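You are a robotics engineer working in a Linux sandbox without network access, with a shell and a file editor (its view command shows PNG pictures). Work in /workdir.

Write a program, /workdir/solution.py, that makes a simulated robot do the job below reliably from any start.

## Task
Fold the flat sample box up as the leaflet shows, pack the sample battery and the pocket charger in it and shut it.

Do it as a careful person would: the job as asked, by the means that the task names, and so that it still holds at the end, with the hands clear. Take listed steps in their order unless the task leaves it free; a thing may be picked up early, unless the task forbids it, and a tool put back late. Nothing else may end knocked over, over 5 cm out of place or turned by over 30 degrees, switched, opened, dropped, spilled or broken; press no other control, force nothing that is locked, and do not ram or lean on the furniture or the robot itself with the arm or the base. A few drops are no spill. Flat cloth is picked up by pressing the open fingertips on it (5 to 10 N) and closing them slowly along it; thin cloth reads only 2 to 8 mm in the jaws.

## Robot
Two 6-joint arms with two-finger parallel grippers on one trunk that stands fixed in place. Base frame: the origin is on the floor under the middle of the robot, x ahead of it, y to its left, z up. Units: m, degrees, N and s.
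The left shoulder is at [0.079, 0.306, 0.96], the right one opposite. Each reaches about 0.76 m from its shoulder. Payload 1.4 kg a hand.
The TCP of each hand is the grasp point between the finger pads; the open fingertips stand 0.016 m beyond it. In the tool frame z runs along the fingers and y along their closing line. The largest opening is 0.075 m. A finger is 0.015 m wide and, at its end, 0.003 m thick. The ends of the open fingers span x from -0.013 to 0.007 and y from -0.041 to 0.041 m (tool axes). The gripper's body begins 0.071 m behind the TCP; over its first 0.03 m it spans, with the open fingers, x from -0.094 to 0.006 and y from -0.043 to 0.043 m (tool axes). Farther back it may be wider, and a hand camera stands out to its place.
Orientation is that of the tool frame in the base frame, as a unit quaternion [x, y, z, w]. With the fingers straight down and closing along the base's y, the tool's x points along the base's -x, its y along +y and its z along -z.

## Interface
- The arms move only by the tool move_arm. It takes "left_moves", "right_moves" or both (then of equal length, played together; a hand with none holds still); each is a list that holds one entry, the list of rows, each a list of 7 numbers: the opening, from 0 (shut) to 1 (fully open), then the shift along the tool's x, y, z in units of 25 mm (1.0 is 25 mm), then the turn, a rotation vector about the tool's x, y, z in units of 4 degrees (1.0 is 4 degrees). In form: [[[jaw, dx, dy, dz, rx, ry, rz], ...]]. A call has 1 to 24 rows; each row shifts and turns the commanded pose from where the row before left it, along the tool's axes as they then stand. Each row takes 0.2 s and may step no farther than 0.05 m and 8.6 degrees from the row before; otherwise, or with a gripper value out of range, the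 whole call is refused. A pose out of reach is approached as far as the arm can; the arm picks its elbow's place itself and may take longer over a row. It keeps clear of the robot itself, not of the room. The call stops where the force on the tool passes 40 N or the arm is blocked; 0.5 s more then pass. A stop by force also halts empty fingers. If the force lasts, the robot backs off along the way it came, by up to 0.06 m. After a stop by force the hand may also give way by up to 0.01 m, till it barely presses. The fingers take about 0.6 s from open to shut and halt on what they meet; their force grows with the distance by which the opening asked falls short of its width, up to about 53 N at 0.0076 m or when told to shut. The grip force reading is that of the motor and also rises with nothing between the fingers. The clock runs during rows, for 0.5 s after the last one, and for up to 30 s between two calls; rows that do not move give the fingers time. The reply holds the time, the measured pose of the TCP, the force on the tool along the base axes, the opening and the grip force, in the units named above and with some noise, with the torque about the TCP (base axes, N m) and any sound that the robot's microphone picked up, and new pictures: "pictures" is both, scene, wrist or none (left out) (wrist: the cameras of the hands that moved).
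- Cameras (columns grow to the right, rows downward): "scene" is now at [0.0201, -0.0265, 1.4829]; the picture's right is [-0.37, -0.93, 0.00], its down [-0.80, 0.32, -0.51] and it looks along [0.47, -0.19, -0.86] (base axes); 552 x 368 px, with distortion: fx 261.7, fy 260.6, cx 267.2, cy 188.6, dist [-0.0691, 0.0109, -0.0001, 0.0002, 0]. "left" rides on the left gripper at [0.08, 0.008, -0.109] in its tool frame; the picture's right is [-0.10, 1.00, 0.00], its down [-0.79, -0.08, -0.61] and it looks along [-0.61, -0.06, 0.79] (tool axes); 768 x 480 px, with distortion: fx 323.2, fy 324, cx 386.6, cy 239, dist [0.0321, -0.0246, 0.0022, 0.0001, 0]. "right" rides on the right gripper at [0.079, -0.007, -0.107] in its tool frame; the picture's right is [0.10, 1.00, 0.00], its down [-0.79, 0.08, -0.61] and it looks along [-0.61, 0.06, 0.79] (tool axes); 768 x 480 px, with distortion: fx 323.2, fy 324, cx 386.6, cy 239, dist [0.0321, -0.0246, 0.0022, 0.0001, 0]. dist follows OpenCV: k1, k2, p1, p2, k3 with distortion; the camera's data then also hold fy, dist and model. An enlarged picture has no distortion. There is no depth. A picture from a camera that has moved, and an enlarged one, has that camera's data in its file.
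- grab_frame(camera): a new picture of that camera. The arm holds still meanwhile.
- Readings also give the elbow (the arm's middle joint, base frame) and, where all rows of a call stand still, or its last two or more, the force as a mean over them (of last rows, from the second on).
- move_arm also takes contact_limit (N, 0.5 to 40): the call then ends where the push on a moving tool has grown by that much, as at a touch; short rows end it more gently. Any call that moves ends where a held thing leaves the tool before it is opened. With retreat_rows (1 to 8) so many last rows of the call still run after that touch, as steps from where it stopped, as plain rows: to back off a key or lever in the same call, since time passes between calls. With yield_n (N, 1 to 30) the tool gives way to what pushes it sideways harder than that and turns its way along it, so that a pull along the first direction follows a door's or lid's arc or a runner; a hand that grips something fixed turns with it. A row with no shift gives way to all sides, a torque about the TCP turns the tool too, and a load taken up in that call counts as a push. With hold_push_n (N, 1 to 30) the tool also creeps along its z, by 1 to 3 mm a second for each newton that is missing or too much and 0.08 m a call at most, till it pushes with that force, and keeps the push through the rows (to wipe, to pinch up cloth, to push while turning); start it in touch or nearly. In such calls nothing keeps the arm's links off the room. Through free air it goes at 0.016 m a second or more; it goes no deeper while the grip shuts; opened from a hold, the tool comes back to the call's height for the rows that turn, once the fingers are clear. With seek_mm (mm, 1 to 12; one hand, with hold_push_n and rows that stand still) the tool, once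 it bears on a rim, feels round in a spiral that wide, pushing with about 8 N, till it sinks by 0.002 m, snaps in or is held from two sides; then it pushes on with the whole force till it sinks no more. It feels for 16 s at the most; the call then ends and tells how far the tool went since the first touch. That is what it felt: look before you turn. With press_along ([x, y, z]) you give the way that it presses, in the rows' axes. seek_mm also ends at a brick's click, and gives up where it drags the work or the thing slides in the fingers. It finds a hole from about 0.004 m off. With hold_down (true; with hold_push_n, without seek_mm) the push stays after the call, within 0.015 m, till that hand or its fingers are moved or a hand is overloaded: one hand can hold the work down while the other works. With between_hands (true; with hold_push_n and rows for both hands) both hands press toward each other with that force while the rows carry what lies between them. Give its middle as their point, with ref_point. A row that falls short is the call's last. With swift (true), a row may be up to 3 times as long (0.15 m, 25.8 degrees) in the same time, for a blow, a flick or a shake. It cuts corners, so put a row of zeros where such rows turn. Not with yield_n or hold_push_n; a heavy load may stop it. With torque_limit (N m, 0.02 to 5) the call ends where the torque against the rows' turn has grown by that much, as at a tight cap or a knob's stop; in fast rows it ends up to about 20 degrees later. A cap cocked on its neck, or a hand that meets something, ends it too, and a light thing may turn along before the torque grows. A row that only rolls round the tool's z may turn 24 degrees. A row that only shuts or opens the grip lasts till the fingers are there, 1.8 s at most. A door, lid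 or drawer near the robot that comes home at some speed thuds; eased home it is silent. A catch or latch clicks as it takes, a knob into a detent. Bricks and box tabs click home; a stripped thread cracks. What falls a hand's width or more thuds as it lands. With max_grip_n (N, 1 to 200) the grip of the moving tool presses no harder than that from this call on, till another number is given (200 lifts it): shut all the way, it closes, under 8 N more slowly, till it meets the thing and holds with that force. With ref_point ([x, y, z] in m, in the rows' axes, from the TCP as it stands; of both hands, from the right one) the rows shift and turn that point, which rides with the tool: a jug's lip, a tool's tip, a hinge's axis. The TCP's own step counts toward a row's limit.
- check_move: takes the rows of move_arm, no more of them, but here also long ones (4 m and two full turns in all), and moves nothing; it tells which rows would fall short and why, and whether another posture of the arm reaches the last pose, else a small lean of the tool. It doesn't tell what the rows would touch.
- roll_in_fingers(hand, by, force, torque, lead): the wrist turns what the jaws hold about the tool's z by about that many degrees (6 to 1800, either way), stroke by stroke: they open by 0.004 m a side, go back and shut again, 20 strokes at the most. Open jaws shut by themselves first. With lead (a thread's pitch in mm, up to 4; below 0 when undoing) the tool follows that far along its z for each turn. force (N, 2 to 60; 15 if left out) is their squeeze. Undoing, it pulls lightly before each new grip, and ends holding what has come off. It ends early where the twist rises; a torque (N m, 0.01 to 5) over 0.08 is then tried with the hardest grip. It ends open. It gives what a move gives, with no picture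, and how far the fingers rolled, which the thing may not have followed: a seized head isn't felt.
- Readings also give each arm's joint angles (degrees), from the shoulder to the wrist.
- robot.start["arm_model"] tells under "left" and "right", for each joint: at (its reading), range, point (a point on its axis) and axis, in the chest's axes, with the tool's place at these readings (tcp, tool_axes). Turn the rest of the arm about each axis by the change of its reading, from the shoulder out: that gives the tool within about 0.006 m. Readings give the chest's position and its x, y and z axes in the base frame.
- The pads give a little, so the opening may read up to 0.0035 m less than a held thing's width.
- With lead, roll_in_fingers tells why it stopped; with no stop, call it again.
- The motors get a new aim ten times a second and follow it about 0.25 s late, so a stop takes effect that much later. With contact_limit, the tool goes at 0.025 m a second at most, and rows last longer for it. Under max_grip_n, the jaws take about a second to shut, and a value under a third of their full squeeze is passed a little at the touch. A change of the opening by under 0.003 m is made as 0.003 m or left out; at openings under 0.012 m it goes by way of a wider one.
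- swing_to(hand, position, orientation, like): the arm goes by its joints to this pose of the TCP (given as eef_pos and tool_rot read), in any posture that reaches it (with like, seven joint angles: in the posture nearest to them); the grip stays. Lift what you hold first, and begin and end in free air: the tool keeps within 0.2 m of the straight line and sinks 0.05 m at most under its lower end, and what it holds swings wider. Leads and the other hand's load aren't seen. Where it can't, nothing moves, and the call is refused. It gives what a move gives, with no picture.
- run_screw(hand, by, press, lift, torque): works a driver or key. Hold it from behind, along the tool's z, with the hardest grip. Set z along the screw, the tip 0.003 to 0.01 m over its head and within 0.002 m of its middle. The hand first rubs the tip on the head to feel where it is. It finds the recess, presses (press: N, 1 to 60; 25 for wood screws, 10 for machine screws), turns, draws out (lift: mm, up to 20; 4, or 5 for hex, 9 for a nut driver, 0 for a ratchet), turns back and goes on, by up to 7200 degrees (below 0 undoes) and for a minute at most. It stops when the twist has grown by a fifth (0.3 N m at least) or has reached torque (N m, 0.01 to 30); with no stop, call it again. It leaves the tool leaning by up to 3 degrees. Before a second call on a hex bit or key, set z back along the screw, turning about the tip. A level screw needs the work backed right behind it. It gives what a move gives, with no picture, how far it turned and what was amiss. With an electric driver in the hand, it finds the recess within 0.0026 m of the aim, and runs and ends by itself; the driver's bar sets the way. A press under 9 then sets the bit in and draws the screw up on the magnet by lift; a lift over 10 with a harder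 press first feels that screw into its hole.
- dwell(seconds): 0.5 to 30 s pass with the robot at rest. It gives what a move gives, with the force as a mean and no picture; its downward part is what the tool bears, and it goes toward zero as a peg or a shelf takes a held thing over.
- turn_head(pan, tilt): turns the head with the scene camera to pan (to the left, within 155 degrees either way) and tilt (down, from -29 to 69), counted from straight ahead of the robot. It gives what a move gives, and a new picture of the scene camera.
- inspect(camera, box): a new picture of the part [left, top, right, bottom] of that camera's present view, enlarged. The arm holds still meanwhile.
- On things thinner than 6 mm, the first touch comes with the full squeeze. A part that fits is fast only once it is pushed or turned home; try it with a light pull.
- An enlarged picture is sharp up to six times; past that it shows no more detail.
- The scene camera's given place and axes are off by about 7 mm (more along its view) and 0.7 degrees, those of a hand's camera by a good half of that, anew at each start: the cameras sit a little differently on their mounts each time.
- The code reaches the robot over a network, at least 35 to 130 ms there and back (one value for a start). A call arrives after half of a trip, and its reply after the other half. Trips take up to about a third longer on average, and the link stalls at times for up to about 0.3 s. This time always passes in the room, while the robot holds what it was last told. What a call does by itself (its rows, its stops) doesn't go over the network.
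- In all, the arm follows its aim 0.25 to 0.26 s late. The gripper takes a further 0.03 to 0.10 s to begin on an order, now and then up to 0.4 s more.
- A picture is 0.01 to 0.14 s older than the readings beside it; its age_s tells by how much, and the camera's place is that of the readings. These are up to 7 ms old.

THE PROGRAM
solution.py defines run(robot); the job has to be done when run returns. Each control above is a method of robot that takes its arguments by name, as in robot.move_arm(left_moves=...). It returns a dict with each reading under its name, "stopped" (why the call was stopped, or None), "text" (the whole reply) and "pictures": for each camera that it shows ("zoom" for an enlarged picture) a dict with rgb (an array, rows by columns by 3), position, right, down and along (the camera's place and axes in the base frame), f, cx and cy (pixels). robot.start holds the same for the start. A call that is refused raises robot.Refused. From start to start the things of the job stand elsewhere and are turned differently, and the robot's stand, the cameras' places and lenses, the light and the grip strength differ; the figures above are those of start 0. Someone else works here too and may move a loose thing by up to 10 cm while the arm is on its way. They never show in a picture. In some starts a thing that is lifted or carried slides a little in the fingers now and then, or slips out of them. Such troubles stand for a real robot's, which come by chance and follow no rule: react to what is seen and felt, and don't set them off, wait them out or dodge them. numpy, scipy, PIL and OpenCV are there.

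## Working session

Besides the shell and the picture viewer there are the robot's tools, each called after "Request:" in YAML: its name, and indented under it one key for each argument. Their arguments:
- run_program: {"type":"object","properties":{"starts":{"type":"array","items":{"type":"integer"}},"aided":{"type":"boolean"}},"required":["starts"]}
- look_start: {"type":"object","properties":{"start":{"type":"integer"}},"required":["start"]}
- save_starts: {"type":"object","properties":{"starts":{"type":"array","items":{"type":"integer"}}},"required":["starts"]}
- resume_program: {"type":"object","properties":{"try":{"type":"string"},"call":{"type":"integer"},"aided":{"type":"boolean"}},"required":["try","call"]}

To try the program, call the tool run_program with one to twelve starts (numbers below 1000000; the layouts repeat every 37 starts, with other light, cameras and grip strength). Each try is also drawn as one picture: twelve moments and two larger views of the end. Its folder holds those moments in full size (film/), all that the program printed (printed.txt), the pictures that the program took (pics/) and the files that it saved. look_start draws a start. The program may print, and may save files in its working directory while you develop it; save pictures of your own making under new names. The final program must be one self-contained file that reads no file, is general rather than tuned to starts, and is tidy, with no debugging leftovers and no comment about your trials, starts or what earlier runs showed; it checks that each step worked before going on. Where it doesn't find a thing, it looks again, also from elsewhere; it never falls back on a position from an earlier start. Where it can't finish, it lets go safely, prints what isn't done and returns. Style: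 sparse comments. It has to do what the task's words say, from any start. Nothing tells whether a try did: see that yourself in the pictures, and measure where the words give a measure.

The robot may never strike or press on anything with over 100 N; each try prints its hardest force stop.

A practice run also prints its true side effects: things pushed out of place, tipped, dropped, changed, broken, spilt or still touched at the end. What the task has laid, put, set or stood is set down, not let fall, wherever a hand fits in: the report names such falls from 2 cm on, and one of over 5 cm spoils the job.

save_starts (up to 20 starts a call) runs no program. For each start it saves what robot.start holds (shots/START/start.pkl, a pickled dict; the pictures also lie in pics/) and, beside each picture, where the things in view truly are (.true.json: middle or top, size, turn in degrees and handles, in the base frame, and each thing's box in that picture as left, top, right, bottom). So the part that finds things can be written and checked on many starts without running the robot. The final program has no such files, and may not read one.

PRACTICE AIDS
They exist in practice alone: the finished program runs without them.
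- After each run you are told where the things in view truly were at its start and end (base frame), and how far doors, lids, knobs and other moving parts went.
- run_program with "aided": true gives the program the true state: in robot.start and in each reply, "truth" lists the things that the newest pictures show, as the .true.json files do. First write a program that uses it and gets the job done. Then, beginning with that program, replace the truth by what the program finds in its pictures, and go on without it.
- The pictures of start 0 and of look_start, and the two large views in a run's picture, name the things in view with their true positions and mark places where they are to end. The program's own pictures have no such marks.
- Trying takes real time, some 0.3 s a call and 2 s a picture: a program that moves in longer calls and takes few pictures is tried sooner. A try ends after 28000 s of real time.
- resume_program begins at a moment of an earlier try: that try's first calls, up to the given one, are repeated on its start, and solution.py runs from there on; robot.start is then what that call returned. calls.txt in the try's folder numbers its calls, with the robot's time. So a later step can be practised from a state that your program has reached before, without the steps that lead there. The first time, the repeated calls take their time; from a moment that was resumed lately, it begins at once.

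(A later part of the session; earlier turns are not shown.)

```bash
cd /workdir && cat src/c_box.py src/d_sight.py
```

```text
Panel = collections.namedtuple('Panel', 'parent hinge axis outline')
CARD = 0.0015  # half the card's thickness
FRONT = ('front wall', 'wall top', 'inner wall')
BACK = ('back wall', 'lid', 'flap')
TRAY = FRONT + ('far side', 'near side', 'far front ear', 'near front ear')


def part(kind, sx):
    return ('far ' if sx > 0 else 'near ') + kind


def lineage(name):
    return [name] + lineage(PANELS[name].parent) if name != 'floor' else []


def cut_panels():
    """The flat blank about the middle of its floor: x to the far side, y to the lid."""
    panels = {}

    def add(name, parent, outward, corners):
        outline = np.c_[cv2.convexHull(np.float32(corners))[:, 0], np.zeros(len(corners))] / 1e3
        panels[name] = Panel(parent, outward * (outline @ outward).min(), cross(outward, Z), outline)

    for name, parent, (y0, y1), (x0, x1) in (
            ('floor', None, (-66.5, 66.5), (86.5, 86.5)),
            ('front wall', 'floor', (-66.5, -124.7), (88, 88)),
            ('wall top', 'front wall', (-124.7, -131.6), (86.5, 86.5)),
            ('inner wall', 'wall top', (-131.6, -189.2), (83.7, 81.2)),
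            ('back wall', 'floor', (66.5, 124.4), (86.3, 86.3)),
            ('lid', 'back wall', (124.4, 247.5), (82.4, 82.4)),
            ('flap', 'lid', (247.5, 297.8), (76.8, 65.4))):
        add(name, parent, Y * np.sign(y1), [(x0, y0), (x1, y1), (-x1, y1), (-x0, y0)])
    side = np.array([(86.5, -63.3), (144.5, -63.3), (144.5, 63.3), (86.5, 63.3)])
    ear = np.array([(90, 63.3), (142.8, 63.3), (142.8, 104), (133, 124), (90, 124)])
    wing = np.array([(82, 132), (91.5, 133.5), (103, 142), (115.5, 158), (131, 185), (131, 222),
                     (82, 241)])
    for sx in (1, -1):
        add(part('side', sx), 'floor', X * sx, side * [sx, 1])
        add(part('front ear', sx), part('side', sx), -Y, ear * [sx, -1])
        add(part('back ear', sx), part('side', sx), Y, ear * [sx, 1])
        add(part('wing', sx), 'lid', X * sx, wing * [sx, 1])
    return panels


def edge_samples(outline, step, trim):
    """Points along an anticlockwise outline, their outward normals and the lengths they cover."""
    samples = []
    for a, b in zip(outline, np.roll(outline, -1, 0)):
        length = np.linalg.norm(b - a)
        if length > 0.009:
            count, along = max(2, int(length / step)), (b - a) / length
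            samples += [(a + along * u, cross(along, Z), length / count)
                        for u in np.linspace(trim, length - trim, count)]
    return [np.array(column) for column in zip(*samples)]


def area_samples(outline, step=0.016):
    low, high = outline.min(0), outline.max(0)
    xs, ys = (np.linspace(a, b, int((b - a) / step) + 2) for a, b in zip(low[:2], high[:2]))
    polygon = np.float32(outline[:, :2])
    return np.array([(x, y, 0) for x in xs for y in ys
                     if cv2.pointPolygonTest(polygon, (x, y), True) > -0.003])


PANELS = cut_panels()
EDGES = {name: edge_samples(panel.outline, 0.009, 0.004) for name, panel in PANELS.items()}
AREAS = {name: area_samples(panel.outline) for name, panel in PANELS.items()}
HALF_OUTLINE = np.array([
    (32, -189.2), (34, -192.4), (62, -192.4), (64, -189.2), (81.2, -189.2), (83.7, -131.6),
    (88, -126.5), (90, -124), (133, -124), (142.8, -104), (142.8, -64.3), (144.5, -64.3),
    (144.5, 64.3), (142.8, 64.3), (142.8, 104), (133, 124), (90, 124), (86.3, 125.6), (82.4, 132),
    (91.5, 133.5), (103, 142), (115.5, 158), (131, 185), (131, 222), (82.4, 241), (82.4, 248.7),
    (76.8, 248.7), (65.4, 297.8)]) @ np.eye(3)[:2] / 1e3
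OUTLINE = edge_samples(np.r_[HALF_OUTLINE, HALF_OUTLINE[::-1] * [-1, 1, 1]], 0.004, 0.003)


class Box:
    """The box at a place (x, y, yaw) with its creases at given angles."""

    def __init__(self, place, angles=()):
        self.place, self.B = np.array(place, float), rot(Z, place[2])
        self.angles = {**dict.fromkeys(PANELS, 0.0), **dict(angles)}
        self.frames = {None: (self.B, vec(*place[:2], TABLE + CARD))}

    def __getitem__(self, name):
        return self.angles[name]

    def moved(self, place):
        return Box(place, self.angles)

    def bent(self, names, *angles):
        names = [names] if isinstance(names, str) else names
        return Box(self.place, {**self.angles, **dict(zip(names, angles))})

    def frame(self, name):
        if name not in self.frames:
            panel = PANELS[name]
            R, origin = self.frame(panel.parent)
            S = R @ rot(panel.axis, self[name]) if self[name] else R
            self.frames[name] = S, origin + (R - S) @ panel.hinge
        return self.frames[name]

    def axes(self, name):
        return self.frame(name)[0].T

    def put(self, name, points):
        R, origin = self.frame(name)
        return origin + points @ R.T

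    def at(self, name, x, y, z=0):
        return self.put(name, vec(x, y, z))

    def cloud(self, names=PANELS):
        points = np.concatenate([self.put(name, AREAS[name]) for name in names])
        return np.c_[points, np.zeros(len(points))]

    def solids(self):
        return [self.put(name, np.r_[panel.outline + CARD * Z, panel.outline - CARD * Z])
                for name, panel in PANELS.items()]

    def visible_edges(self, eye):
        """Points on the panels' edges that no other panel hides, with a step along each edge."""
        points = np.concatenate([self.put(name, EDGES[name][0]) for name in PANELS])
        steps = np.concatenate([cross(Z, normal) * length[:, None] @ self.axes(name)
                                for name, (_, normal, length) in EDGES.items()])
        seen = np.ones(len(points), bool)
        for name, (rim, normal, _) in EDGES.items():
            R, origin = self.frame(name)
            local, viewer = (points - origin) @ R, (eye - origin) @ R
            behind = np.flatnonzero(local[:, 2] * np.sign(viewer[2]) < -0.002)
            local = local[behind]
            hits = local + (viewer - local) * local[:, 2:] / (local[:, 2:] - viewer[2])
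            seen[behind[(hits @ normal.T < (rim * normal).sum(1)).all(1)]] = False
        return points[seen], steps[seen]


class Item:
    """A thing to pack: its size (length, width, height), and its place along the box's x."""

    def __init__(self, name, size, blue, berth):
        self.name, self.size, self.blue, self.berth = name, vec(*size), blue, berth
        self.place, self.packed = None, False

    def moved(self, place):
        item = copy.copy(self)
        item.place = place
        return item

    def put(self, fractions):
        fractions = np.array(list(fractions))
        return vec(*self.place[:2], TABLE) + fractions * self.size @ rot(Z, self.place[2]).T

    def solids(self):
        return [self.put(itertools.product((-0.5, 0.5), (-0.5, 0.5), (0, 1)))]

    def cloud(self):
        points = self.put(itertools.product(np.linspace(-0.5, 0.5, 5), (-0.5, 0, 0.5), [1]))
        return np.c_[points, np.zeros(len(points))]
APEX = vec(0.0059, 0, 0.0144)  # where the fingertips' outline peaks in a hand camera's picture


class Picture:
    def __init__(self, data, arms):
        flip = arms[0].flip
        self.rgb, self.position = data['rgb'], data['position'] * flip
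        self.axes = (np.array([data[key] for key in ('right', 'down', 'along')]) * flip).T
        self.f, self.centre = vec(data['f'], data.get('fy', data['f'])), vec(data['cx'], data['cy'])
        self.dist = np.array(data.get('dist', [0] * 5), float)
        self.size = np.array(self.rgb.shape[1::-1])
        self.clear = np.ones(self.rgb.shape[:2], np.uint8)
        for arm in arms:
            self.hide(arm.outline())

    def hide(self, balls):
        for (x, y, z), radius in zip((balls[:, :3] - self.position) @ self.axes, balls[:, 3]):
            if z > radius + 0.04 and np.hypot(x, y) < 2.5 * z:
                radius = (radius + min(0.016, 0.08 * z)) * np.linalg.norm([x, y, z]) / z ** 2
                centre = self.centre + self.f * vec(x, y) / z
                cv2.circle(self.clear, centre.astype(int).tolist(), int(radius * self.f[0]), 0, -1)

    def moved(self, shift, turn):
        picture = copy.copy(self)
        picture.position, picture.axes = self.position + shift, turn @ self.axes
        return picture

    def project(self, points):
        local = (points - self.position) @ self.axes
        x, y = np.moveaxis(local[..., :2] / np.maximum(local[..., 2:], 1e-3), -1, 0)
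        k1, k2, p1, p2, _ = self.dist
        r = np.minimum(x * x + y * y, 3)
        k = 1 + k1 * r + k2 * r * r
        return self.centre + self.f * np.stack([x * k + 2 * p1 * x * y + p2 * (r + 2 * x * x),
                                                y * k + 2 * p2 * x * y + p1 * (r + 2 * y * y)], -1)

    def ray(self, pixel):
        plain = cv2.undistortPoints(((pixel - self.centre) / self.f)[None, None], np.eye(3), self.dist)
        return self.axes @ np.r_[plain[0, 0], 1]

    def align(self, box, reaches):
        """Moves the camera till the flat blank's outline fits; also gives the fit's information."""
        rgb = self.rgb.astype(np.float32)
        white = np.median(rgb[rgb[..., 2] >= np.percentile(rgb[..., 2], 75)], 0)
        warmth = cv2.GaussianBlur(rgb[..., 0] / white[0] - rgb[..., 2] / white[2], (0, 0), 0.7)
        light = (rgb / white).mean(2)
        rim, outward = box.put('floor', OUTLINE[0] + CARD * Z), OUTLINE[1] @ box.B.T
        picture = self
        for reach in reaches:
            pixels = picture.project(rim)
            inside = ((pixels > 4) & (pixels < self.size - 5)).all(1)
            if inside.sum() < 40:
                return None
            points, normals, pixels = rim[inside], outward[inside], pixels[inside]
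            along = picture.project(points + 0.001 * cross(Z, normals)) - pixels
            across = along[:, ::-1] * [1, -1] / np.linalg.norm(along, axis=1)[:, None]
            out = picture.project(points + 0.001 * normals) - pixels
            across *= np.sign((across * out).sum(1))[:, None]
            scan = np.arange(-reach - 2, reach + 2.01, 0.5)
            profile = sample(warmth, pixels[:, None] + across[:, None] * scan[:, None])
            drop, scan = profile[:, :-4] - profile[:, 4:], scan[2:-2]
            peak = np.argmax(drop * (1 - 0.3 * np.abs(scan) / reach), 1).clip(1, len(scan) - 2)
            a, b, c = (drop[np.arange(len(peak)), peak + k] for k in (-1, 0, 1))
            found = scan[peak] + 0.25 * np.clip((a - c) / np.minimum(a - 2 * b + c, -1e-6), -2, 2)
            good = (b > 0.08) & (sample(light, pixels + across * (found + 7)[:, None]) > 0.45)
            trust = good * np.where(((points - picture.position) * normals).sum(1) < 0, 0.3, 1)
            J = np.stack([((picture.moved(d[:3], expm(d[3:])).project(points) - pixels) * across)
                          .sum(1) / 1e-4 for d in np.eye(6) * 1e-4], 1)
            change, damping = np.zeros(6), np.diag([1, 1, 1, .04, .04, .04]) * (40 * reach) ** 2
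            for _ in range(6):
                miss = found - J @ change
                weight = trust / (1 + (4 * miss / reach) ** 2) ** 2
                information = J.T @ (J * weight[:, None])
                change = np.linalg.solve(information + damping, J.T @ (weight * found))
            picture = picture.moved(change[:3], expm(change[3:]))
        fitting = (good & (np.abs(miss) < 1.5)).sum()
        return (picture, information) if fitting > max(60, 0.7 * good.sum()) else None

    def mount_error(self, arm):
        """How far the open fingertips show from where the camera's given place puts them."""
        light = cv2.GaussianBlur(self.rgb.max(2).astype(np.float32), (0, 0), 0.6)
        span, rays = arm.width + 0.003, []
        for sy in (-1, 1):
            u, v = self.project(arm.p + arm.R @ (APEX + sy * span / 2 * Y)).astype(int)
            window = cv2.resize(light[v - 40:v + 50, u - 40:u + 40], None, fx=4, fy=4,
                                interpolation=cv2.INTER_CUBIC)
            dark, bright = np.percentile(window[-40:], 12), np.percentile(window[:120], 40)
            labels = cv2.connectedComponents(np.uint8(window < (dark + bright) / 2))[1]
            if bright < dark + 40 or not labels[-1].any():
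                return None
            y, x = np.nonzero(labels == np.bincount(labels[-1])[1:].argmax() + 1)
            top = y < y.min() + 14
            if y.min() < 10 or not 100 < top.sum() < 450:
                return None
            ray = self.ray((vec(x[top].mean(), y[top].mean()) + 0.5) / 4 + (u - 40.5, v - 40.5))
            rays.append(ray @ arm.R / np.linalg.norm((ray @ arm.R)[::2]))
        apex = np.mean(rays, 0) * span / (rays[1][1] - rays[0][1])
        return (self.position - arm.p) @ arm.R + apex - APEX


def sample(image, pixels):
    return map_coordinates(image, [pixels[..., 1], pixels[..., 0]], order=1, mode='nearest')


def disc(radius):
    return cv2.getStructuringElement(cv2.MORPH_ELLIPSE, (2 * int(radius) + 1,) * 2)


def crowding(pixels, tx, ty, length, span=9):
    """How many edges fall together at each point; they have to share its evidence."""
    pairs = cKDTree(pixels).query_pairs(span, output_type='ndarray')
    i, j = np.r_[pairs, pairs[:, ::-1]].T
    dx, dy = (pixels[j] - pixels[i]).T
    along, across = np.abs(dx * tx[i] + dy * ty[i]), dx * ty[i] - dy * tx[i]
    shares = length[j] * (1 - along / span) * np.exp(-(across / 3) ** 2)
    return np.maximum((length + np.bincount(i, shares, len(pixels))) / span, 1)


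class TopView:
    """A picture redrawn as it falls on the table, in colours relative to the table's."""

    def __init__(self, picture, low, high, scale):
        self.eye, self.low, self.scale = picture.position, np.array(low), scale
        x, y = np.meshgrid(*(np.arange(a, b, scale) for a, b in zip(low, high)))
        self.grid = np.dstack([x, y])
        pixels = np.float32(picture.project(np.dstack([x, y, np.full_like(x, TABLE)])))
        rgb = np.float32(cv2.remap(picture.rgb, pixels, None, cv2.INTER_LINEAR))
        self.clear = cv2.remap(picture.clear, pixels, None, cv2.INTER_NEAREST) > 0
        shown = rgb[self.clear] if self.clear.any() else np.ones((1, 3))
        dim, bright = np.percentile(shown[:, 2], (60, 90))
        rgb /= np.maximum(np.median(shown[(shown[:, 2] >= dim) & (shown[:, 2] <= bright)], 0), 1)
        self.light, self.blue = rgb.mean(2), rgb[..., 2] - rgb[..., 0] > 0.14
        self.warmth = (rgb[..., 0] - rgb[..., 2]) / (rgb[..., 0] + rgb[..., 2] + 0.1)
        self.card = self.evidence(np.clip((self.warmth - 0.115) / 0.05, -1, 1))
        self.card[cv2.dilate(np.uint8(self.blue), disc(0.003 / scale)) > 0] = 0
        smooth = cv2.GaussianBlur(np.log(self.light + 0.1), (0, 0), 0.9)
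        gx, gy = (cv2.Sobel(smooth, cv2.CV_32F, *d) * self.clear / 8 for d in ((1, 0), (0, 1)))
        self.slopes = [cv2.GaussianBlur(g, (0, 0), 1.2) for g in (gx * gx, gx * gy, gy * gy)]

    def evidence(self, votes):
        return np.float32(np.where(self.clear, votes, 0))

    def pixels(self, points):
        rays = points - self.eye
        on_table = self.eye[:2] + rays[:, :2] * (TABLE - self.eye[2]) / np.minimum(rays[:, 2:], -0.01)
        return (on_table - self.low) / self.scale

    def silhouette(self, thing, shape=None, shift=0):
        mask = np.zeros(shape or self.light.shape, np.uint8)
        for solid in thing.solids():
            corners = np.int32((self.pixels(solid) + shift) * 16)
            cv2.fillConvexPoly(mask, cv2.convexHull(corners), 1, shift=4)
        return mask

    def cover(self, thing, evidence):
        """The area of the thing's outline that looks like it, less what does not, in mm2."""
        mask = self.silhouette(thing)
        return cv2.mean(evidence, mask)[0] * cv2.countNonZero(mask) * (1e3 * self.scale) ** 2

    def agreement(self, thing, evidence):
        """From 1 down: how well the outline is filled, and how free the band round it is."""
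        mask = self.silhouette(thing)
        band = cv2.dilate(mask, disc(0.012 / self.scale)) > cv2.dilate(mask, disc(0.003 / self.scale))
        inside, outside = evidence[mask > 0], evidence[band]
        return min(inside.sum() / (np.abs(inside).sum() + 0.02 * inside.size + 1),
                   -outside.sum() / (np.abs(outside).sum() + 1) + 0.2)

    def locate(self, thing, evidence, yaws, radius):
        """The thing at its best place in the whole view."""
        half, found = int(radius / self.scale), []
        shift = half - (thing.place[:2] - self.low) / self.scale
        for yaw in yaws:
            mask = self.silhouette(thing.moved(vec(*thing.place[:2], yaw)), (2 * half + 1,) * 2, shift)
            kernel = np.float32(2 * mask) - cv2.dilate(mask, disc(0.016 / self.scale))
            fit = cv2.filter2D(evidence, -1, kernel, borderType=cv2.BORDER_CONSTANT)
            _, score, _, (u, v) = cv2.minMaxLoc(fit)
            found.append((score, *self.grid[v, u], yaw))
        return thing.moved(vec(*max(found)[1:]))

    def settle(self, thing, evidence):
        steps = np.diag([3 * self.scale, 3 * self.scale, 3])
        return thing.moved(climb(lambda x: self.cover(thing.moved(x), evidence), thing.place, steps)[0])

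    def match(self, box):
        points, steps = box.visible_edges(self.eye)
        pixels = self.pixels(points)
        along = self.pixels(points + steps) - pixels
        length = np.linalg.norm(along, axis=1) + 1e-6
        (tx, ty), (xx, xy, yy) = along.T / length, (sample(g, pixels) for g in self.slopes)
        energy = np.maximum(ty * ty * xx - 2 * tx * ty * xy + tx * tx * yy, 0)
        weight = length * (xx + yy > 0) / crowding(pixels, tx, ty, length)
        edges = (energy / (energy + 0.02 ** 2) - 0.35) @ weight * 1e3 * self.scale
        sunk = max(0, TABLE - points[:, 2].min())
        return self.cover(box, self.card) + 5 * edges - 2e5 * sunk

    def fit(self, box, loose, groups=()):
        """Refines the place and the loose creases, after trying all angles for each group."""
        for group in groups:
            scan = np.arange(0, 110, (4, 10, 15)[len(group) - 1])
            tried = [box.bent(group, *a) for a in itertools.product(scan, repeat=len(group))]
            tried = sorted(tried, key=lambda b: -self.cover(b, self.card))[:60]
            tried = sorted(tried, key=lambda b: -self.match(b))[:len(group)] + [box]
            box = max((self.refine(b, group, 2) for b in tried), key=self.match)
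        return self.refine(box, sorted(loose), 4)

    def refine(self, box, names, rounds):
        def shaped(x):
            return box.moved(x[:3]).bent(names, *x[3:])

        def score(x):
            return self.match(shaped(x)) - 8 * np.abs(x - start)[3:].sum()

        start = np.r_[box.place, [box[name] for name in names]]
        steps = list(np.diag([0.003, 0.003, 1.5] + [6] * len(names)))
        steps += [steps[3 + k] - steps[3 + names.index(PANELS[name].parent)]
                  for k, name in enumerate(names)
                  if PANELS[name].parent in names and name in FRONT + BACK]
        return shaped(climb(score, start, np.array(steps), rounds)[0])

    def looks_like(self, item):
        """Evidence for the item: its colour, and the label that this colour surrounds."""
        dark = (self.light < 0.6) & (self.warmth < 0.15) & ~self.blue
        mask = np.uint8((self.blue if item.blue else dark) & self.clear)
        for contour in cv2.findContours(mask, cv2.RETR_LIST, cv2.CHAIN_APPROX_SIMPLE)[0]:
            hull = cv2.convexHull(contour)
            if cv2.contourArea(hull) * self.scale ** 2 < 2 * item.size[0] * item.size[1]:
                cv2.fillConvexPoly(mask, hull, 1)
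        return self.evidence(2.0 * mask - 1)


class Table:
    """The table's front edge, its free spots, and the leaflet as a wall of points."""

    def __init__(self, view, things):
        taken = sum(cv2.dilate(view.silhouette(thing), disc(0.02 / view.scale)) for thing in things) > 0
        self.edge = self.front_edge(view, view.clear & ~taken)
        x, y = view.grid[..., 0], view.grid[..., 1]
        printed = (view.slopes[0] + view.slopes[2] > 0.03 ** 2) & view.clear & ~taken
        printed = np.uint8(printed & (x > self.edge + 0.1) & (np.abs(y) < 0.42))
        for operation in (cv2.MORPH_CLOSE, cv2.MORPH_OPEN):
            printed = cv2.morphologyEx(printed, operation, disc(0.012 / view.scale))
        feet = [view.grid[row, printed[row].argmax()] for row in np.flatnonzero(printed.any(1))[::4]]
        self.wall = np.array([(x + 0.45 * up, y, TABLE + up, 0.01) for x, y in feet if x < 0.8
                              for up in np.arange(0, 0.28, 0.025)] + [(1, 0, TABLE, 0)])
        bare = (view.light > 0.7) & (np.abs(view.warmth) < 0.07) & view.clear & (printed == 0)
        depth = cv2.distanceTransform(np.uint8((bare | taken) & (x > self.edge)), cv2.DIST_L2, 5)
        self.spots = view.grid[::3, ::3][depth[::3, ::3] * view.scale > 0.055]

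    @staticmethod
    def front_edge(view, free):
        """The x of the farthest line across the view at which the light drops toward the robot."""
        light = np.where(free, np.log(view.light + 0.1), np.nan)
        drop = np.roll(light, -2, 1) - np.roll(light, 2, 1)
        xs = np.arange(0.17, 0.42, 0.002)
        x, slope, y = np.meshgrid(xs, np.linspace(-0.04, 0.04, 9), np.arange(-0.4, 0.4, 0.01),
                                  indexing='ij')
        drops = sample(drop, (np.stack([x + slope * y, y], -1) - view.low) / view.scale)
        score = (np.nansum(drops.clip(-0.1, 0.4), 2) / (np.isfinite(drops).sum(2) + 2)).max(1)
        last = xs[score >= min(0.13, score.max())][-1]
        return xs[np.argmax(score * (xs > last - 0.02) * (xs <= last))]
```

```bash
cd /workdir && cat src/e_cell.py src/g_job.py
```

```text
WHOLE_TABLE = (0.1, -0.7), (0.9, 0.7)


class Cell(Rig):
    """The rig with its cameras, and what it knows of the box, the items and the table."""

    def __init__(self, robot):
        super().__init__(robot)
        self.box = self.table = self.pan = self.overview = None
        self.items = [Item('battery', (0.085, 0.05, 0.017), True, -0.034),
                      Item('charger', (0.068, 0.044, 0.018), False, 0.036)]
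        self.head_error = ZERO, np.eye(3)

    def placed_items(self):
        return [item for item in self.items if item.place is not None]

    def obstacles(self):
        if self.table is None:
            return super().obstacles()
        clouds = [thing.cloud() for thing in [self.box] + self.placed_items()]
        return np.concatenate(clouds + [self.table.wall])

    def face(self, pan):
        if pan != self.pan:
            reply = self.call('turn_head', pan=pan, tilt=60)
            self.pan, self.overview = pan, Picture(reply['pictures']['scene'], self.arms)

    def head_picture(self, low, high):
        """An enlarged picture of that part of the table."""
        corners = self.overview.project(
            np.array([(x, y, TABLE) for x, y in itertools.product(*zip(low, high))]))
        size = self.overview.size
        half = size / 2 * np.clip((np.ptp(corners, axis=0) / size).max(), 0.17, 1)
        middle = np.clip((corners.min(0) + corners.max(0)) / 2, half, size - half)
        frame = np.r_[middle - half, middle + half].round().astype(int).tolist()
        reply = self.call('inspect', camera='scene', box=frame)
        picture = Picture(reply['pictures']['zoom'], self.arms)
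        (shift, turn), axes = self.head_error, picture.axes
        return picture.moved(axes @ shift, axes @ turn @ axes.T)

    def hand_picture(self, arm):
        picture = Picture(self.call('grab_frame', camera=arm.name)['pictures'][arm.name], self.arms)
        if arm.jaw == 1 and (mount := picture.mount_error(arm)) is not None:
            arm.mounts += [mount] if np.abs(mount).max() < 0.015 else []
        tip, R = arm.real()
        turn, mount = R @ arm.R.T, np.median(arm.mounts or [ZERO], 0)
        position = tip - R @ (TIP + mount) + turn @ (picture.position - arm.p)
        return picture.moved(position - picture.position, turn)

    def view(self, low, high, scale, arm=None, without=()):
        picture = self.hand_picture(arm) if arm else self.head_picture(low, high)
        for item in without:
            picture.hide(item.cloud())
        return TopView(picture, low, high, scale)

    def lookouts(self):
        """Brings one camera after the other to bear on the table; None stands for the head's."""
        for pan in (0, 25, -25):
            self.face(pan)
            yield None
        for arm in self.arms:
            self.travel({arm: Pose(vec(0.33, 0.24 * arm.side, 0.99), tool(-20 * arm.side), 0)})
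            yield arm
            self.park()

    def around_box(self):
        corners = self.box.put('floor', np.array(list(itertools.product((-0.17, 0.17), (-0.22, 0.33), [0]))))
        return corners.min(0)[:2] - [0, 0.02], corners.max(0)[:2] + [0.07, 0.02]

    def box_view(self):
        self.face(0)
        return self.view(*self.around_box(), 0.001, without=self.placed_items())

    def feel_card(self, arm):
        if arm.width < 0.0009:
            raise Hitch('the card is not between the fingers')

    def see(self, *groups):
        """Measures the box anew; the creases in groups may have any angle by now."""
        loose = {parent for group in groups for name in group for parent in lineage(name)}
        if self.clicks >= 2:
            self.box = self.box.bent(TRAY, 90, 81, 98, 90, 90, 90, 90)
            loose, groups = loose - set(TRAY), [group for group in groups if group[0] not in TRAY]
        elif FRONT in groups:
            loose |= set(TRAY)
        lookouts = self.lookouts()
        while True:
            view = self.box_view()
            box = view.fit(self.box, loose, groups)
            if view.agreement(box, view.card) > 0.78:
                roll = box['wall top'] + box['inner wall']
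                top = min(0.6 * roll, 81)
                self.box = box.bent(FRONT[1:], top, roll - top)
                return
            if (arm := next(lookouts, False)) is False:
                raise Hitch('the box is not to be seen')
            view = self.view(*WHOLE_TABLE, 0.004, arm)
            yaws = self.box.place[2] + np.arange(-48, 49, 6)
            self.box = view.settle(view.locate(self.box, view.card, yaws, 0.34), view.card)
            self.park()

    def spot(self, item, arm=None, radius=0.1):
        """The item as a close look near its supposed place shows it, or None."""
        view = self.view(item.place[:2] - radius, item.place[:2] + radius, 0.0015, arm)
        evidence = view.looks_like(item)
        item = view.settle(view.locate(item, evidence, range(0, 180, 10), 0.08), evidence)
        return item if view.agreement(item, evidence) > 0.65 else None

    def find(self, item):
        self.face(0)
        guess, item.place = item.moved(item.place), None
        if guess.place is not None and (found := self.spot(guess)):
            item.place = found.place
            return
        for arm in self.lookouts():
            view = self.view(*WHOLE_TABLE, 0.004, arm)
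            evidence = view.looks_like(item)
            for _ in range(3):
                guess = view.locate(item.moved(vec(0.45, 0, 0)), evidence, range(0, 180, 15), 0.08)
                if found := self.spot(guess, arm):
                    item.place = found.place
                    return
                evidence[np.linalg.norm(view.grid - guess.place[:2], axis=2) < 0.06] = -1
        raise Hitch(f'the {item.name} is not to be seen')

    def survey(self):
        """Finds the blank, the items and the table. A lid lying to the right mirrors the world."""
        for arm in self.lookouts():
            view = self.view(*WHOLE_TABLE, 0.004, arm)
            box = view.locate(Box((0.42, 0, 0)), view.card, range(-180, 180, 6), 0.34)
            self.box = view.settle(box, view.card)
            if view.agreement(self.box, view.card) > 0.7:
                break
        x, y, yaw = self.box.place
        if abs(yaw) > 90:
            self.left, self.right, self.pan = self.right, self.left, None
            self.box = Box((x, -y, wrap(180 - yaw)))
            for arm in self.arms:
                arm.mirror()
        self.park()
        self.head_error = ZERO, np.eye(3)
        self.see()
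        picture = self.head_picture(*self.around_box())
        if fit := picture.align(self.box, (8, 5, 4, 3, 3, 3)):
            self.head_error = ((fit[0].position - picture.position) @ picture.axes,
                               picture.axes.T @ fit[0].axes)
        for item in self.items:
            self.find(item)
        self.face(0)
        self.table = Table(self.view(*WHOLE_TABLE, 0.004), [self.box] + self.items)

    def approach(self, goals):
        """Brings the hands up to the box, and checks that it still lies where it was seen."""
        self.travel(goals)
        view = self.box_view()
        box = view.refine(self.box, [], 2)
        if (np.abs(box.place - self.box.place) > (0.008, 0.008, 4)).any():
            raise Hitch('the box has moved')

    def sight(self, arm, pose):
        """Learns the arm's error from its camera's picture of the flat blank."""
        self.approach({arm: pose})
        picture, (tip, R) = self.hand_picture(arm), arm.real()
        view = TopView(picture, *self.around_box(), 0.004)
        seen = view.settle(self.box, view.card)
        turn = self.box.B @ seen.B.T
        eye = self.box.at('floor', 0, 0) + turn @ (picture.position - seen.at('floor', 0, 0))
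        if fit := picture.moved(eye - picture.position, turn).align(self.box, (30, 20, 12, 8, 5, 4, 3, 3)):
            turn = fit[0].axes @ picture.axes.T
            lever, J = turn @ (tip - picture.position), np.eye(6)
            J[:3, 3:] = cross(np.eye(3), lever).T
            noise = 0.16 * J @ np.linalg.inv(fit[1] + 1e-3 * np.eye(6)) @ J.T
            arm.learn(fit[0].position + lever, turn @ R, noise)

    def calibrate(self, count):
        spots = (((-0.05, 0.14, 0.08), -30, 0), ((-0.08, 0.04, 0.08), -75, 30),
                 ((0.06, 0.03, 0.06), -60, 15), ((-0.06, 0.09, 0.05), 0, 20),
                 ((-0.02, 0.11, 0.05), -100, 15), ((-0.02, 0.08, 0.09), -45, 10))
        for arm in self.arms:
            for offset, azimuth, tilt in spots[arm.sightings:] + spots[:arm.sightings]:
                if arm.sightings < count:
                    tip = self.box.at('floor', 0, 0.04) + vec(*offset) * [1, arm.side, 1]
                    tip[0] = np.clip(tip[0], 0.3, min(0.46, self.table.wall[:, 0].min() - 0.11))
                    self.sight(arm, Pose(tip, tool(azimuth * arm.side, tilt), 1))
            self.park()


class Rehearsal:
    """Stands in for the cell, to tell the least room that an action leaves with the box elsewhere."""
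    other = Rig.other

    def __init__(self, cell, place, action):
        self.left, self.right, self.table, self.clicks = cell.left, cell.right, cell.table, 0
        self.box, self.joints, self.jaws, self.bodies = cell.box.moved(place), {}, {}, {}
        self.swept = [self.box.cloud()]
        self.rooms = [gap(self.swept[0], self.table.wall) - 0.012, place[0] - self.table.edge - 0.05]
        action(self)
        self.least = min(self.rooms)

    def wait(self, _):
        pass

    feel_card = wait

    def approach(self, goals):
        self.go({arm: [pose] for arm, pose in goals.items()})

    def go(self, ways, **_):
        for poses in itertools.zip_longest(*ways.values()):
            for arm, pose in zip(ways, poses):
                if pose:
                    self.take(arm, pose)
            if len(self.bodies) == 2:
                self.rooms.append(arms_gap(*self.bodies.values()) + 0.004)

    def take(self, arm, pose):
        q, miss = arm.solve(pose.tip, pose.R, self.joints.get(arm))
        self.joints[arm], command = q, arm.loaded(q, pose)
        self.jaws[arm] = self.jaws.get(arm, 0) if pose.jaw is None else pose.jaw
        true, believed = self.bodies[arm] = arm.body(q, self.jaws[arm], command)
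        self.swept.append(true[SOLID][true[SOLID, 2] - true[SOLID, 3] < TABLE + 0.03])
        self.rooms += [arm.slack(q, command) - miss, trunk_gap(believed) - 0.018,
                       gap(true[SOLID], self.table.wall)]
        x, _, z = pose.tip + pose.R @ pose.at - (self.table.edge, 0, TABLE)
        if pose.force[2] < -5:
            self.rooms.append(x + (0.03 if z > 0.02 else -0.004))
        elif pose.force[2] < 0 and z < 0.005:
            self.rooms.append(abs(x + 0.004) - 0.014)
def reaching(arm, point):
    """A tool orientation in which the arm can press on that point."""
    x, y = point[:2] - arm.point[0, :2]
    return tool(np.degrees(np.arctan2(y, x)), np.interp(np.hypot(x, y), (0.3, 0.45, 0.7), (10, 15, 55)))


class Drag:
    """Closed fingertips that press on the first point of each path and draw it along."""

    def __init__(self, paths):
        self.paths = {}
        for arm, path in paths.items():
            R = reaching(arm, max(path, key=lambda point: np.linalg.norm(point - arm.point[0])))
            self.paths[arm] = [Pose(point, R, 0) for point in path]

    def hover(self):
        return {arm: path[0].but(0.04 * Z) for arm, path in self.paths.items()}

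    def draw(self, cell, press):
        down, landings, ways = -press * Z, {}, {}
        for arm, path in self.paths.items():
            first = path[0]
            landings[arm] = [first.but(0.015 * Z), first.but(0.005 * Z), first,
                             first.but(force=down / 2), first.but(force=down)]
            moves = [(b, b.tip - a.tip) for a, b in zip(path, path[1:])]
            way = [pose.but(force=down + 0.45 * press * move / (np.linalg.norm(move) + 0.001))
                   for pose, move in moves]
            ways[arm] = way + way[-1:] * 2
        cell.go(landings, step=0.012)
        cell.go(ways, step=0.012)
        cell.arrive({arm: way[-1] for arm, way in ways.items()})
        ends = {arm: Pose(*arm.real()) for arm in ways}
        cell.go({arm: [end.but(force=down), end, end, end.but(0.04 * Z)] for arm, end in ends.items()})


def between(box, place, count=7):
    return [box.moved(x) for x in np.linspace(box.place, place, count)]


def slide_item(cell, item, goal):
    if over_box(cell, item, 0.02):
        raise Hitch(f'the {item.name} lies on the box')
    arm = cell.left if item.place[1] > 0 else cell.right
    drag = Drag({arm: np.linspace(*(vec(*p[:2], TABLE + item.size[2]) for p in (item.place, goal)), 3)})
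    cell.travel(drag.hover())
    seen = cell.spot(item, arm)
    if seen is None or np.linalg.norm((seen.place - item.place)[:2]) > 0.015:
        raise Hitch(f'the {item.name} has moved')
    drag.draw(cell, 6)
    item.place = vec(*goal, item.place[2])
    cell.park()
    cell.find(item)


def over_box(cell, item, margin):
    return distances(item.place[None], cell.box.cloud(['floor', 'back wall', 'lid'])).min() < margin


def distances(points, cloud):
    return np.linalg.norm(points[:, None, :2] - cloud[:, :2], axis=2).min(1)


def free_spot(cell, item, cloud):
    """The nearest spot for the item that is in easy reach and well away from the cloud."""
    spots, side = cell.table.spots, np.sign(item.place[1])
    others = [other.cloud() for other in cell.placed_items() if other is not item]
    clearance = distances(spots, np.concatenate([cloud, cell.table.wall] + others))
    reach = np.linalg.norm(spots - (0.06, 0.3 * side), axis=1)
    cost = (np.linalg.norm(spots - item.place[:2], axis=1) + 20 * np.maximum(0.105 - clearance, 0)
            + 5 * np.maximum(np.abs(reach - 0.35) - 0.1, 0))
    return spots[cost.argmin()]


def move_box(cell, place):
    steps = between(cell.box, place)
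    if cell.box['near side'] > 70:
        holds = [side_hold(cell, -1, box) for box in steps]
        cell.approach({cell.right: holds[0].hover()})
        holds[0].land(1)
        cell.go({cell.right: [hold.pressed(1) for hold in holds + holds[-1:]]}, step=0.012, turn=4)
        cell.arrive({cell.right: holds[-1].pressed(1)})
        holds[-1].pose = Pose(*cell.right.real(), 0)
        holds[-1].leave()
    else:
        paths = {}
        for arm, ys in ((cell.left, (0.22, 0.19, 0.15, 0.1)), (cell.right, (-0.16, -0.1, -0.05))):
            options = [[step.at('floor', x, y, CARD) for step in steps] for y in ys for x in (0, 0.05)]
            paths[arm] = next((path for path in options if all(
                max(cell.table.edge + 0.03, 0.27) < point[0] < 0.6 for point in path)), options[-1])
        drag = Drag(paths)
        cell.approach(drag.hover())
        drag.draw(cell, 8)
    cell.box = steps[-1]
    cell.park()
    cell.see()


def work_place(cell, action):
    """The place for the box that leaves the action room enough, with the least upheaval."""
    home = vec(0.4, -0.048, 0)

    def score(place):
        upheaval = np.abs(place - cell.box.place) + 2 * np.abs(place - home)
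        return min(Rehearsal(cell, place, action).least, 0.014) - upheaval @ (0.01, 0.01, 3e-5)

    starts = [home + (x, y, yaw) for x in (-0.03, 0.03) for y in (-0.08, 0) for yaw in (-20, 0, 20)]
    starts = sorted(starts + [cell.box.place], key=score)[-2:]
    found = [climb(score, start, np.diag([0.02, 0.03, 10]), 3) for start in starts]
    return max(found, key=lambda result: result[1])[0]


def arrange(cell, action):
    """Brings the box to where there is room for the action, and clears the items out of the way."""
    for tolerance in (0.005, 0.007, 0.01, 0.015, 1):
        trial = Rehearsal(cell, cell.box.place, action)
        if trial.least < 0.009 - tolerance and tolerance < 1:
            better = Rehearsal(cell, work_place(cell, action), action)
            trial = better if better.least > trial.least + tolerance - 0.002 else trial
        place = trial.box.place
        swept = np.concatenate(trial.swept + [box.cloud() for box in between(cell.box, place, 4)])
        for item in cell.items:
            if not item.packed:
                cell.find(item)
                for _ in range(3):
                    if distances(item.cloud(), swept).min() < 0.035 and not in_box(cell, item):
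                        slide_item(cell, item, free_spot(cell, item, swept))
        if (place == cell.box.place).all():
            return
        move_box(cell, place)


def in_box(cell, item):
    corners = (item.cloud()[:, :3] - cell.box.at('floor', 0, 0)) @ cell.box.B
    return (np.abs(corners[:, :2]) < (0.09, 0.07)).all()


def grasp(cell, arm, item):
    """A grasp across the item that is in reach and clear of the rest, or None."""
    obstacles = np.r_[cell.box.cloud(), cell.table.wall]
    other = cell.other(arm)
    other, options = other.body(other.aim, other.jaw), []
    for azimuth in wrap(item.place[2] + vec(0, 180)):
        pose = Pose(vec(*item.place[:2], TABLE + 0.004), tool(azimuth), 1)
        (q, miss), above = arm.solve(pose.tip, pose.R), arm.solve(pose.tip + 0.05 * Z, pose.R)[1]
        if max(miss, above) < 0.002 and room(arm.body(q, 1), other, obstacles) > 0.01:
            options.append((abs(azimuth + 30 * arm.side), pose))
    return min(options, key=lambda option: option[0])[1] if options else None


def pack(cell, item):
    if not in_box(cell, item):
        carry_in(cell, item)
        cell.park()
        cell.find(item)
    item.packed = in_box(cell, item)


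def berth_for(cell, item):
    """The hand on the item's side, and its pose with the item on the box's floor."""
    box, arm = cell.box, cell.left if item.place[1] > 0 else cell.right
    return arm, Pose(box.at('floor', item.berth, 0.004, 0.0055), box.B @ tool(-90 * arm.side), 0)


def try_berth(cell, item):
    arm, berth = berth_for(cell, item)
    cell.go({arm: [berth.but(0.085 * Z), berth]})


def carry_in(cell, item):
    box, (arm, berth) = cell.box, berth_for(cell, item)
    if not grasp(cell, arm, item):
        slide_item(cell, item, free_spot(cell, item, box.cloud()))
    for _ in range(3):
        if not (pose := grasp(cell, arm, item)):
            raise Hitch(f'the {item.name} cannot be gripped where it lies')
        cell.travel({arm: pose.but(0.05 * Z)})
        if not (seen := cell.spot(item, arm, 0.16)):
            raise Hitch(f'the {item.name} has moved')
        shift, item.place = seen.place - item.place, seen.place
        if np.linalg.norm(shift[:2]) < 0.012 and abs(wrap(shift[2], 180)) < 12:
            break
    pose = grasp(cell, arm, item) or pose

    def check_grip():
        if abs(arm.width - item.size[1] + 0.001) > 0.006:
            raise Hitch(f'the {item.name} is not in the hand')

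    cell.go({arm: [pose.but(0.015 * Z), pose, pose]})
    cell.go({arm: [pose.but(jaw=0)] * 7}, max_grip_n=25)
    check_grip()
    item.place = None
    cell.go({arm: [pose.but(0.03 * Z, 0)]})
    cell.travel({arm: berth.but(0.085 * Z)})
    check_grip()
    cell.go({arm: [berth.but(0.01 * Z), berth] + [berth.but(force=-2 * Z)] * 2}, step=0.015)
    opened = berth.but(jaw=(item.size[1] + 0.008) / OPENING)
    cell.go({arm: [opened] * 3 + [opened.but(0.085 * Z)]}, max_grip_n=200)
    item.place = vec(*berth.tip[:2], box.place[2] + 90)


Step = collections.namedtuple('Step', 'name done action trial creases')


def plan(cell):
    """The leaflet's steps in stages; a stage is over once its last step is done."""
    def step(name, done, action, creases, **arguments):
        action = functools.partial(action, **arguments)
        return Step(name, done, action, action, creases)

    def fold(name, angle, action, creases=None, **arguments):
        return step(f'the {name}', lambda: cell.box[name] > angle, action, creases or [(name,)],
                    **arguments)

    def calibration(count, trial):
        return Step('the calibration', lambda: min(arm.sightings for arm in cell.arms) >= count,
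                    lambda _: cell.calibrate(count), trial, [])

    def packing(item):
        return Step(f'packing the {item.name}', lambda: item.packed, lambda _: pack(cell, item),
                    lambda stand_in: try_berth(stand_in, item), [])

    def front_lifted():
        return cell.box.at('inner wall', 0, -0.1892)[2] > TABLE + 0.06 or cell.box['wall top'] > 45

    def lid_lifted():
        return cell.box.at('flap', 0, 0.2978)[2] > TABLE + 0.016

    def closed():
        return all(cell.box[name] > angle for name, angle in zip(BACK, (82, 86, 70)))

    sides = [fold(part('side', sx), angle, action, sx=sx) for sx in (1, -1)
             for angle, action in ((42, lift_side), (72, set_side))]
    return [
        [calibration(2, None), calibration(5, sides[0].action)],
        sides,
        [*(fold(part('front ear', sx), 76, fold_ear, end=-1, sx=sx) for sx in (1, -1)),
         step('the front wall', front_lifted, lift_front, [FRONT]),
         step('the inner wall', lambda: cell.clicks >= 2, roll_front, [FRONT])],
        [fold(part('back ear', sx), 76, fold_ear, end=1, sx=sx) for sx in (1, -1)],
        [step('lifting the lid', lid_lifted, lift_lid, [BACK[:2]]),
         fold('back wall', 22, fold_back, [BACK[:2]])],
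        [*(fold(part('wing', sx), 80, fold_wing, sx=sx) for sx in (1, -1)),
         fold('flap', 48, fold_flap), *map(packing, cell.items),
         step('shutting the lid', closed, shut, [BACK, ('far wing',), ('near wing',)])]]


def attempt(cell, action):
    """Runs the action and parks the arms; after a hitch it lets go first."""
    for _ in range(3):
        try:
            action()
            return cell.park()
        except Hitch as hitch:
            print('Hitch:', hitch)
            cell.let_go()
            action = cell.reset_commands


def work(cell):
    """Takes the first step of each stage that is not done; gives the steps that are left."""
    stages = plan(cell)
    while stages:
        tries = collections.Counter()
        while not stages[0][-1].done():
            undone = [step for step in stages[0] if not step.done()]
            step = undone[0]
            tries[step.action] += 1
            if tries[step.action] > 6:
                return list(dict.fromkeys(step.name for step in sum(stages[1:], undone)))

            def act():
                if step.trial:
                    arrange(cell, step.trial)
                step.action(cell)

            attempt(cell, act)
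            attempt(cell, lambda: cell.see(*step.creases))
        stages.pop(0)
    return []


def run(robot):
    cell = Cell(robot)
    attempt(cell, cell.reset_commands)
    for _ in range(3):
        if cell.table is None:
            attempt(cell, cell.survey)
    undone = work(cell) if cell.table else ['all of the job']
    print('Not done: ' + ', '.join(undone) + '.' if undone else 'The box is folded, packed and shut.')
```

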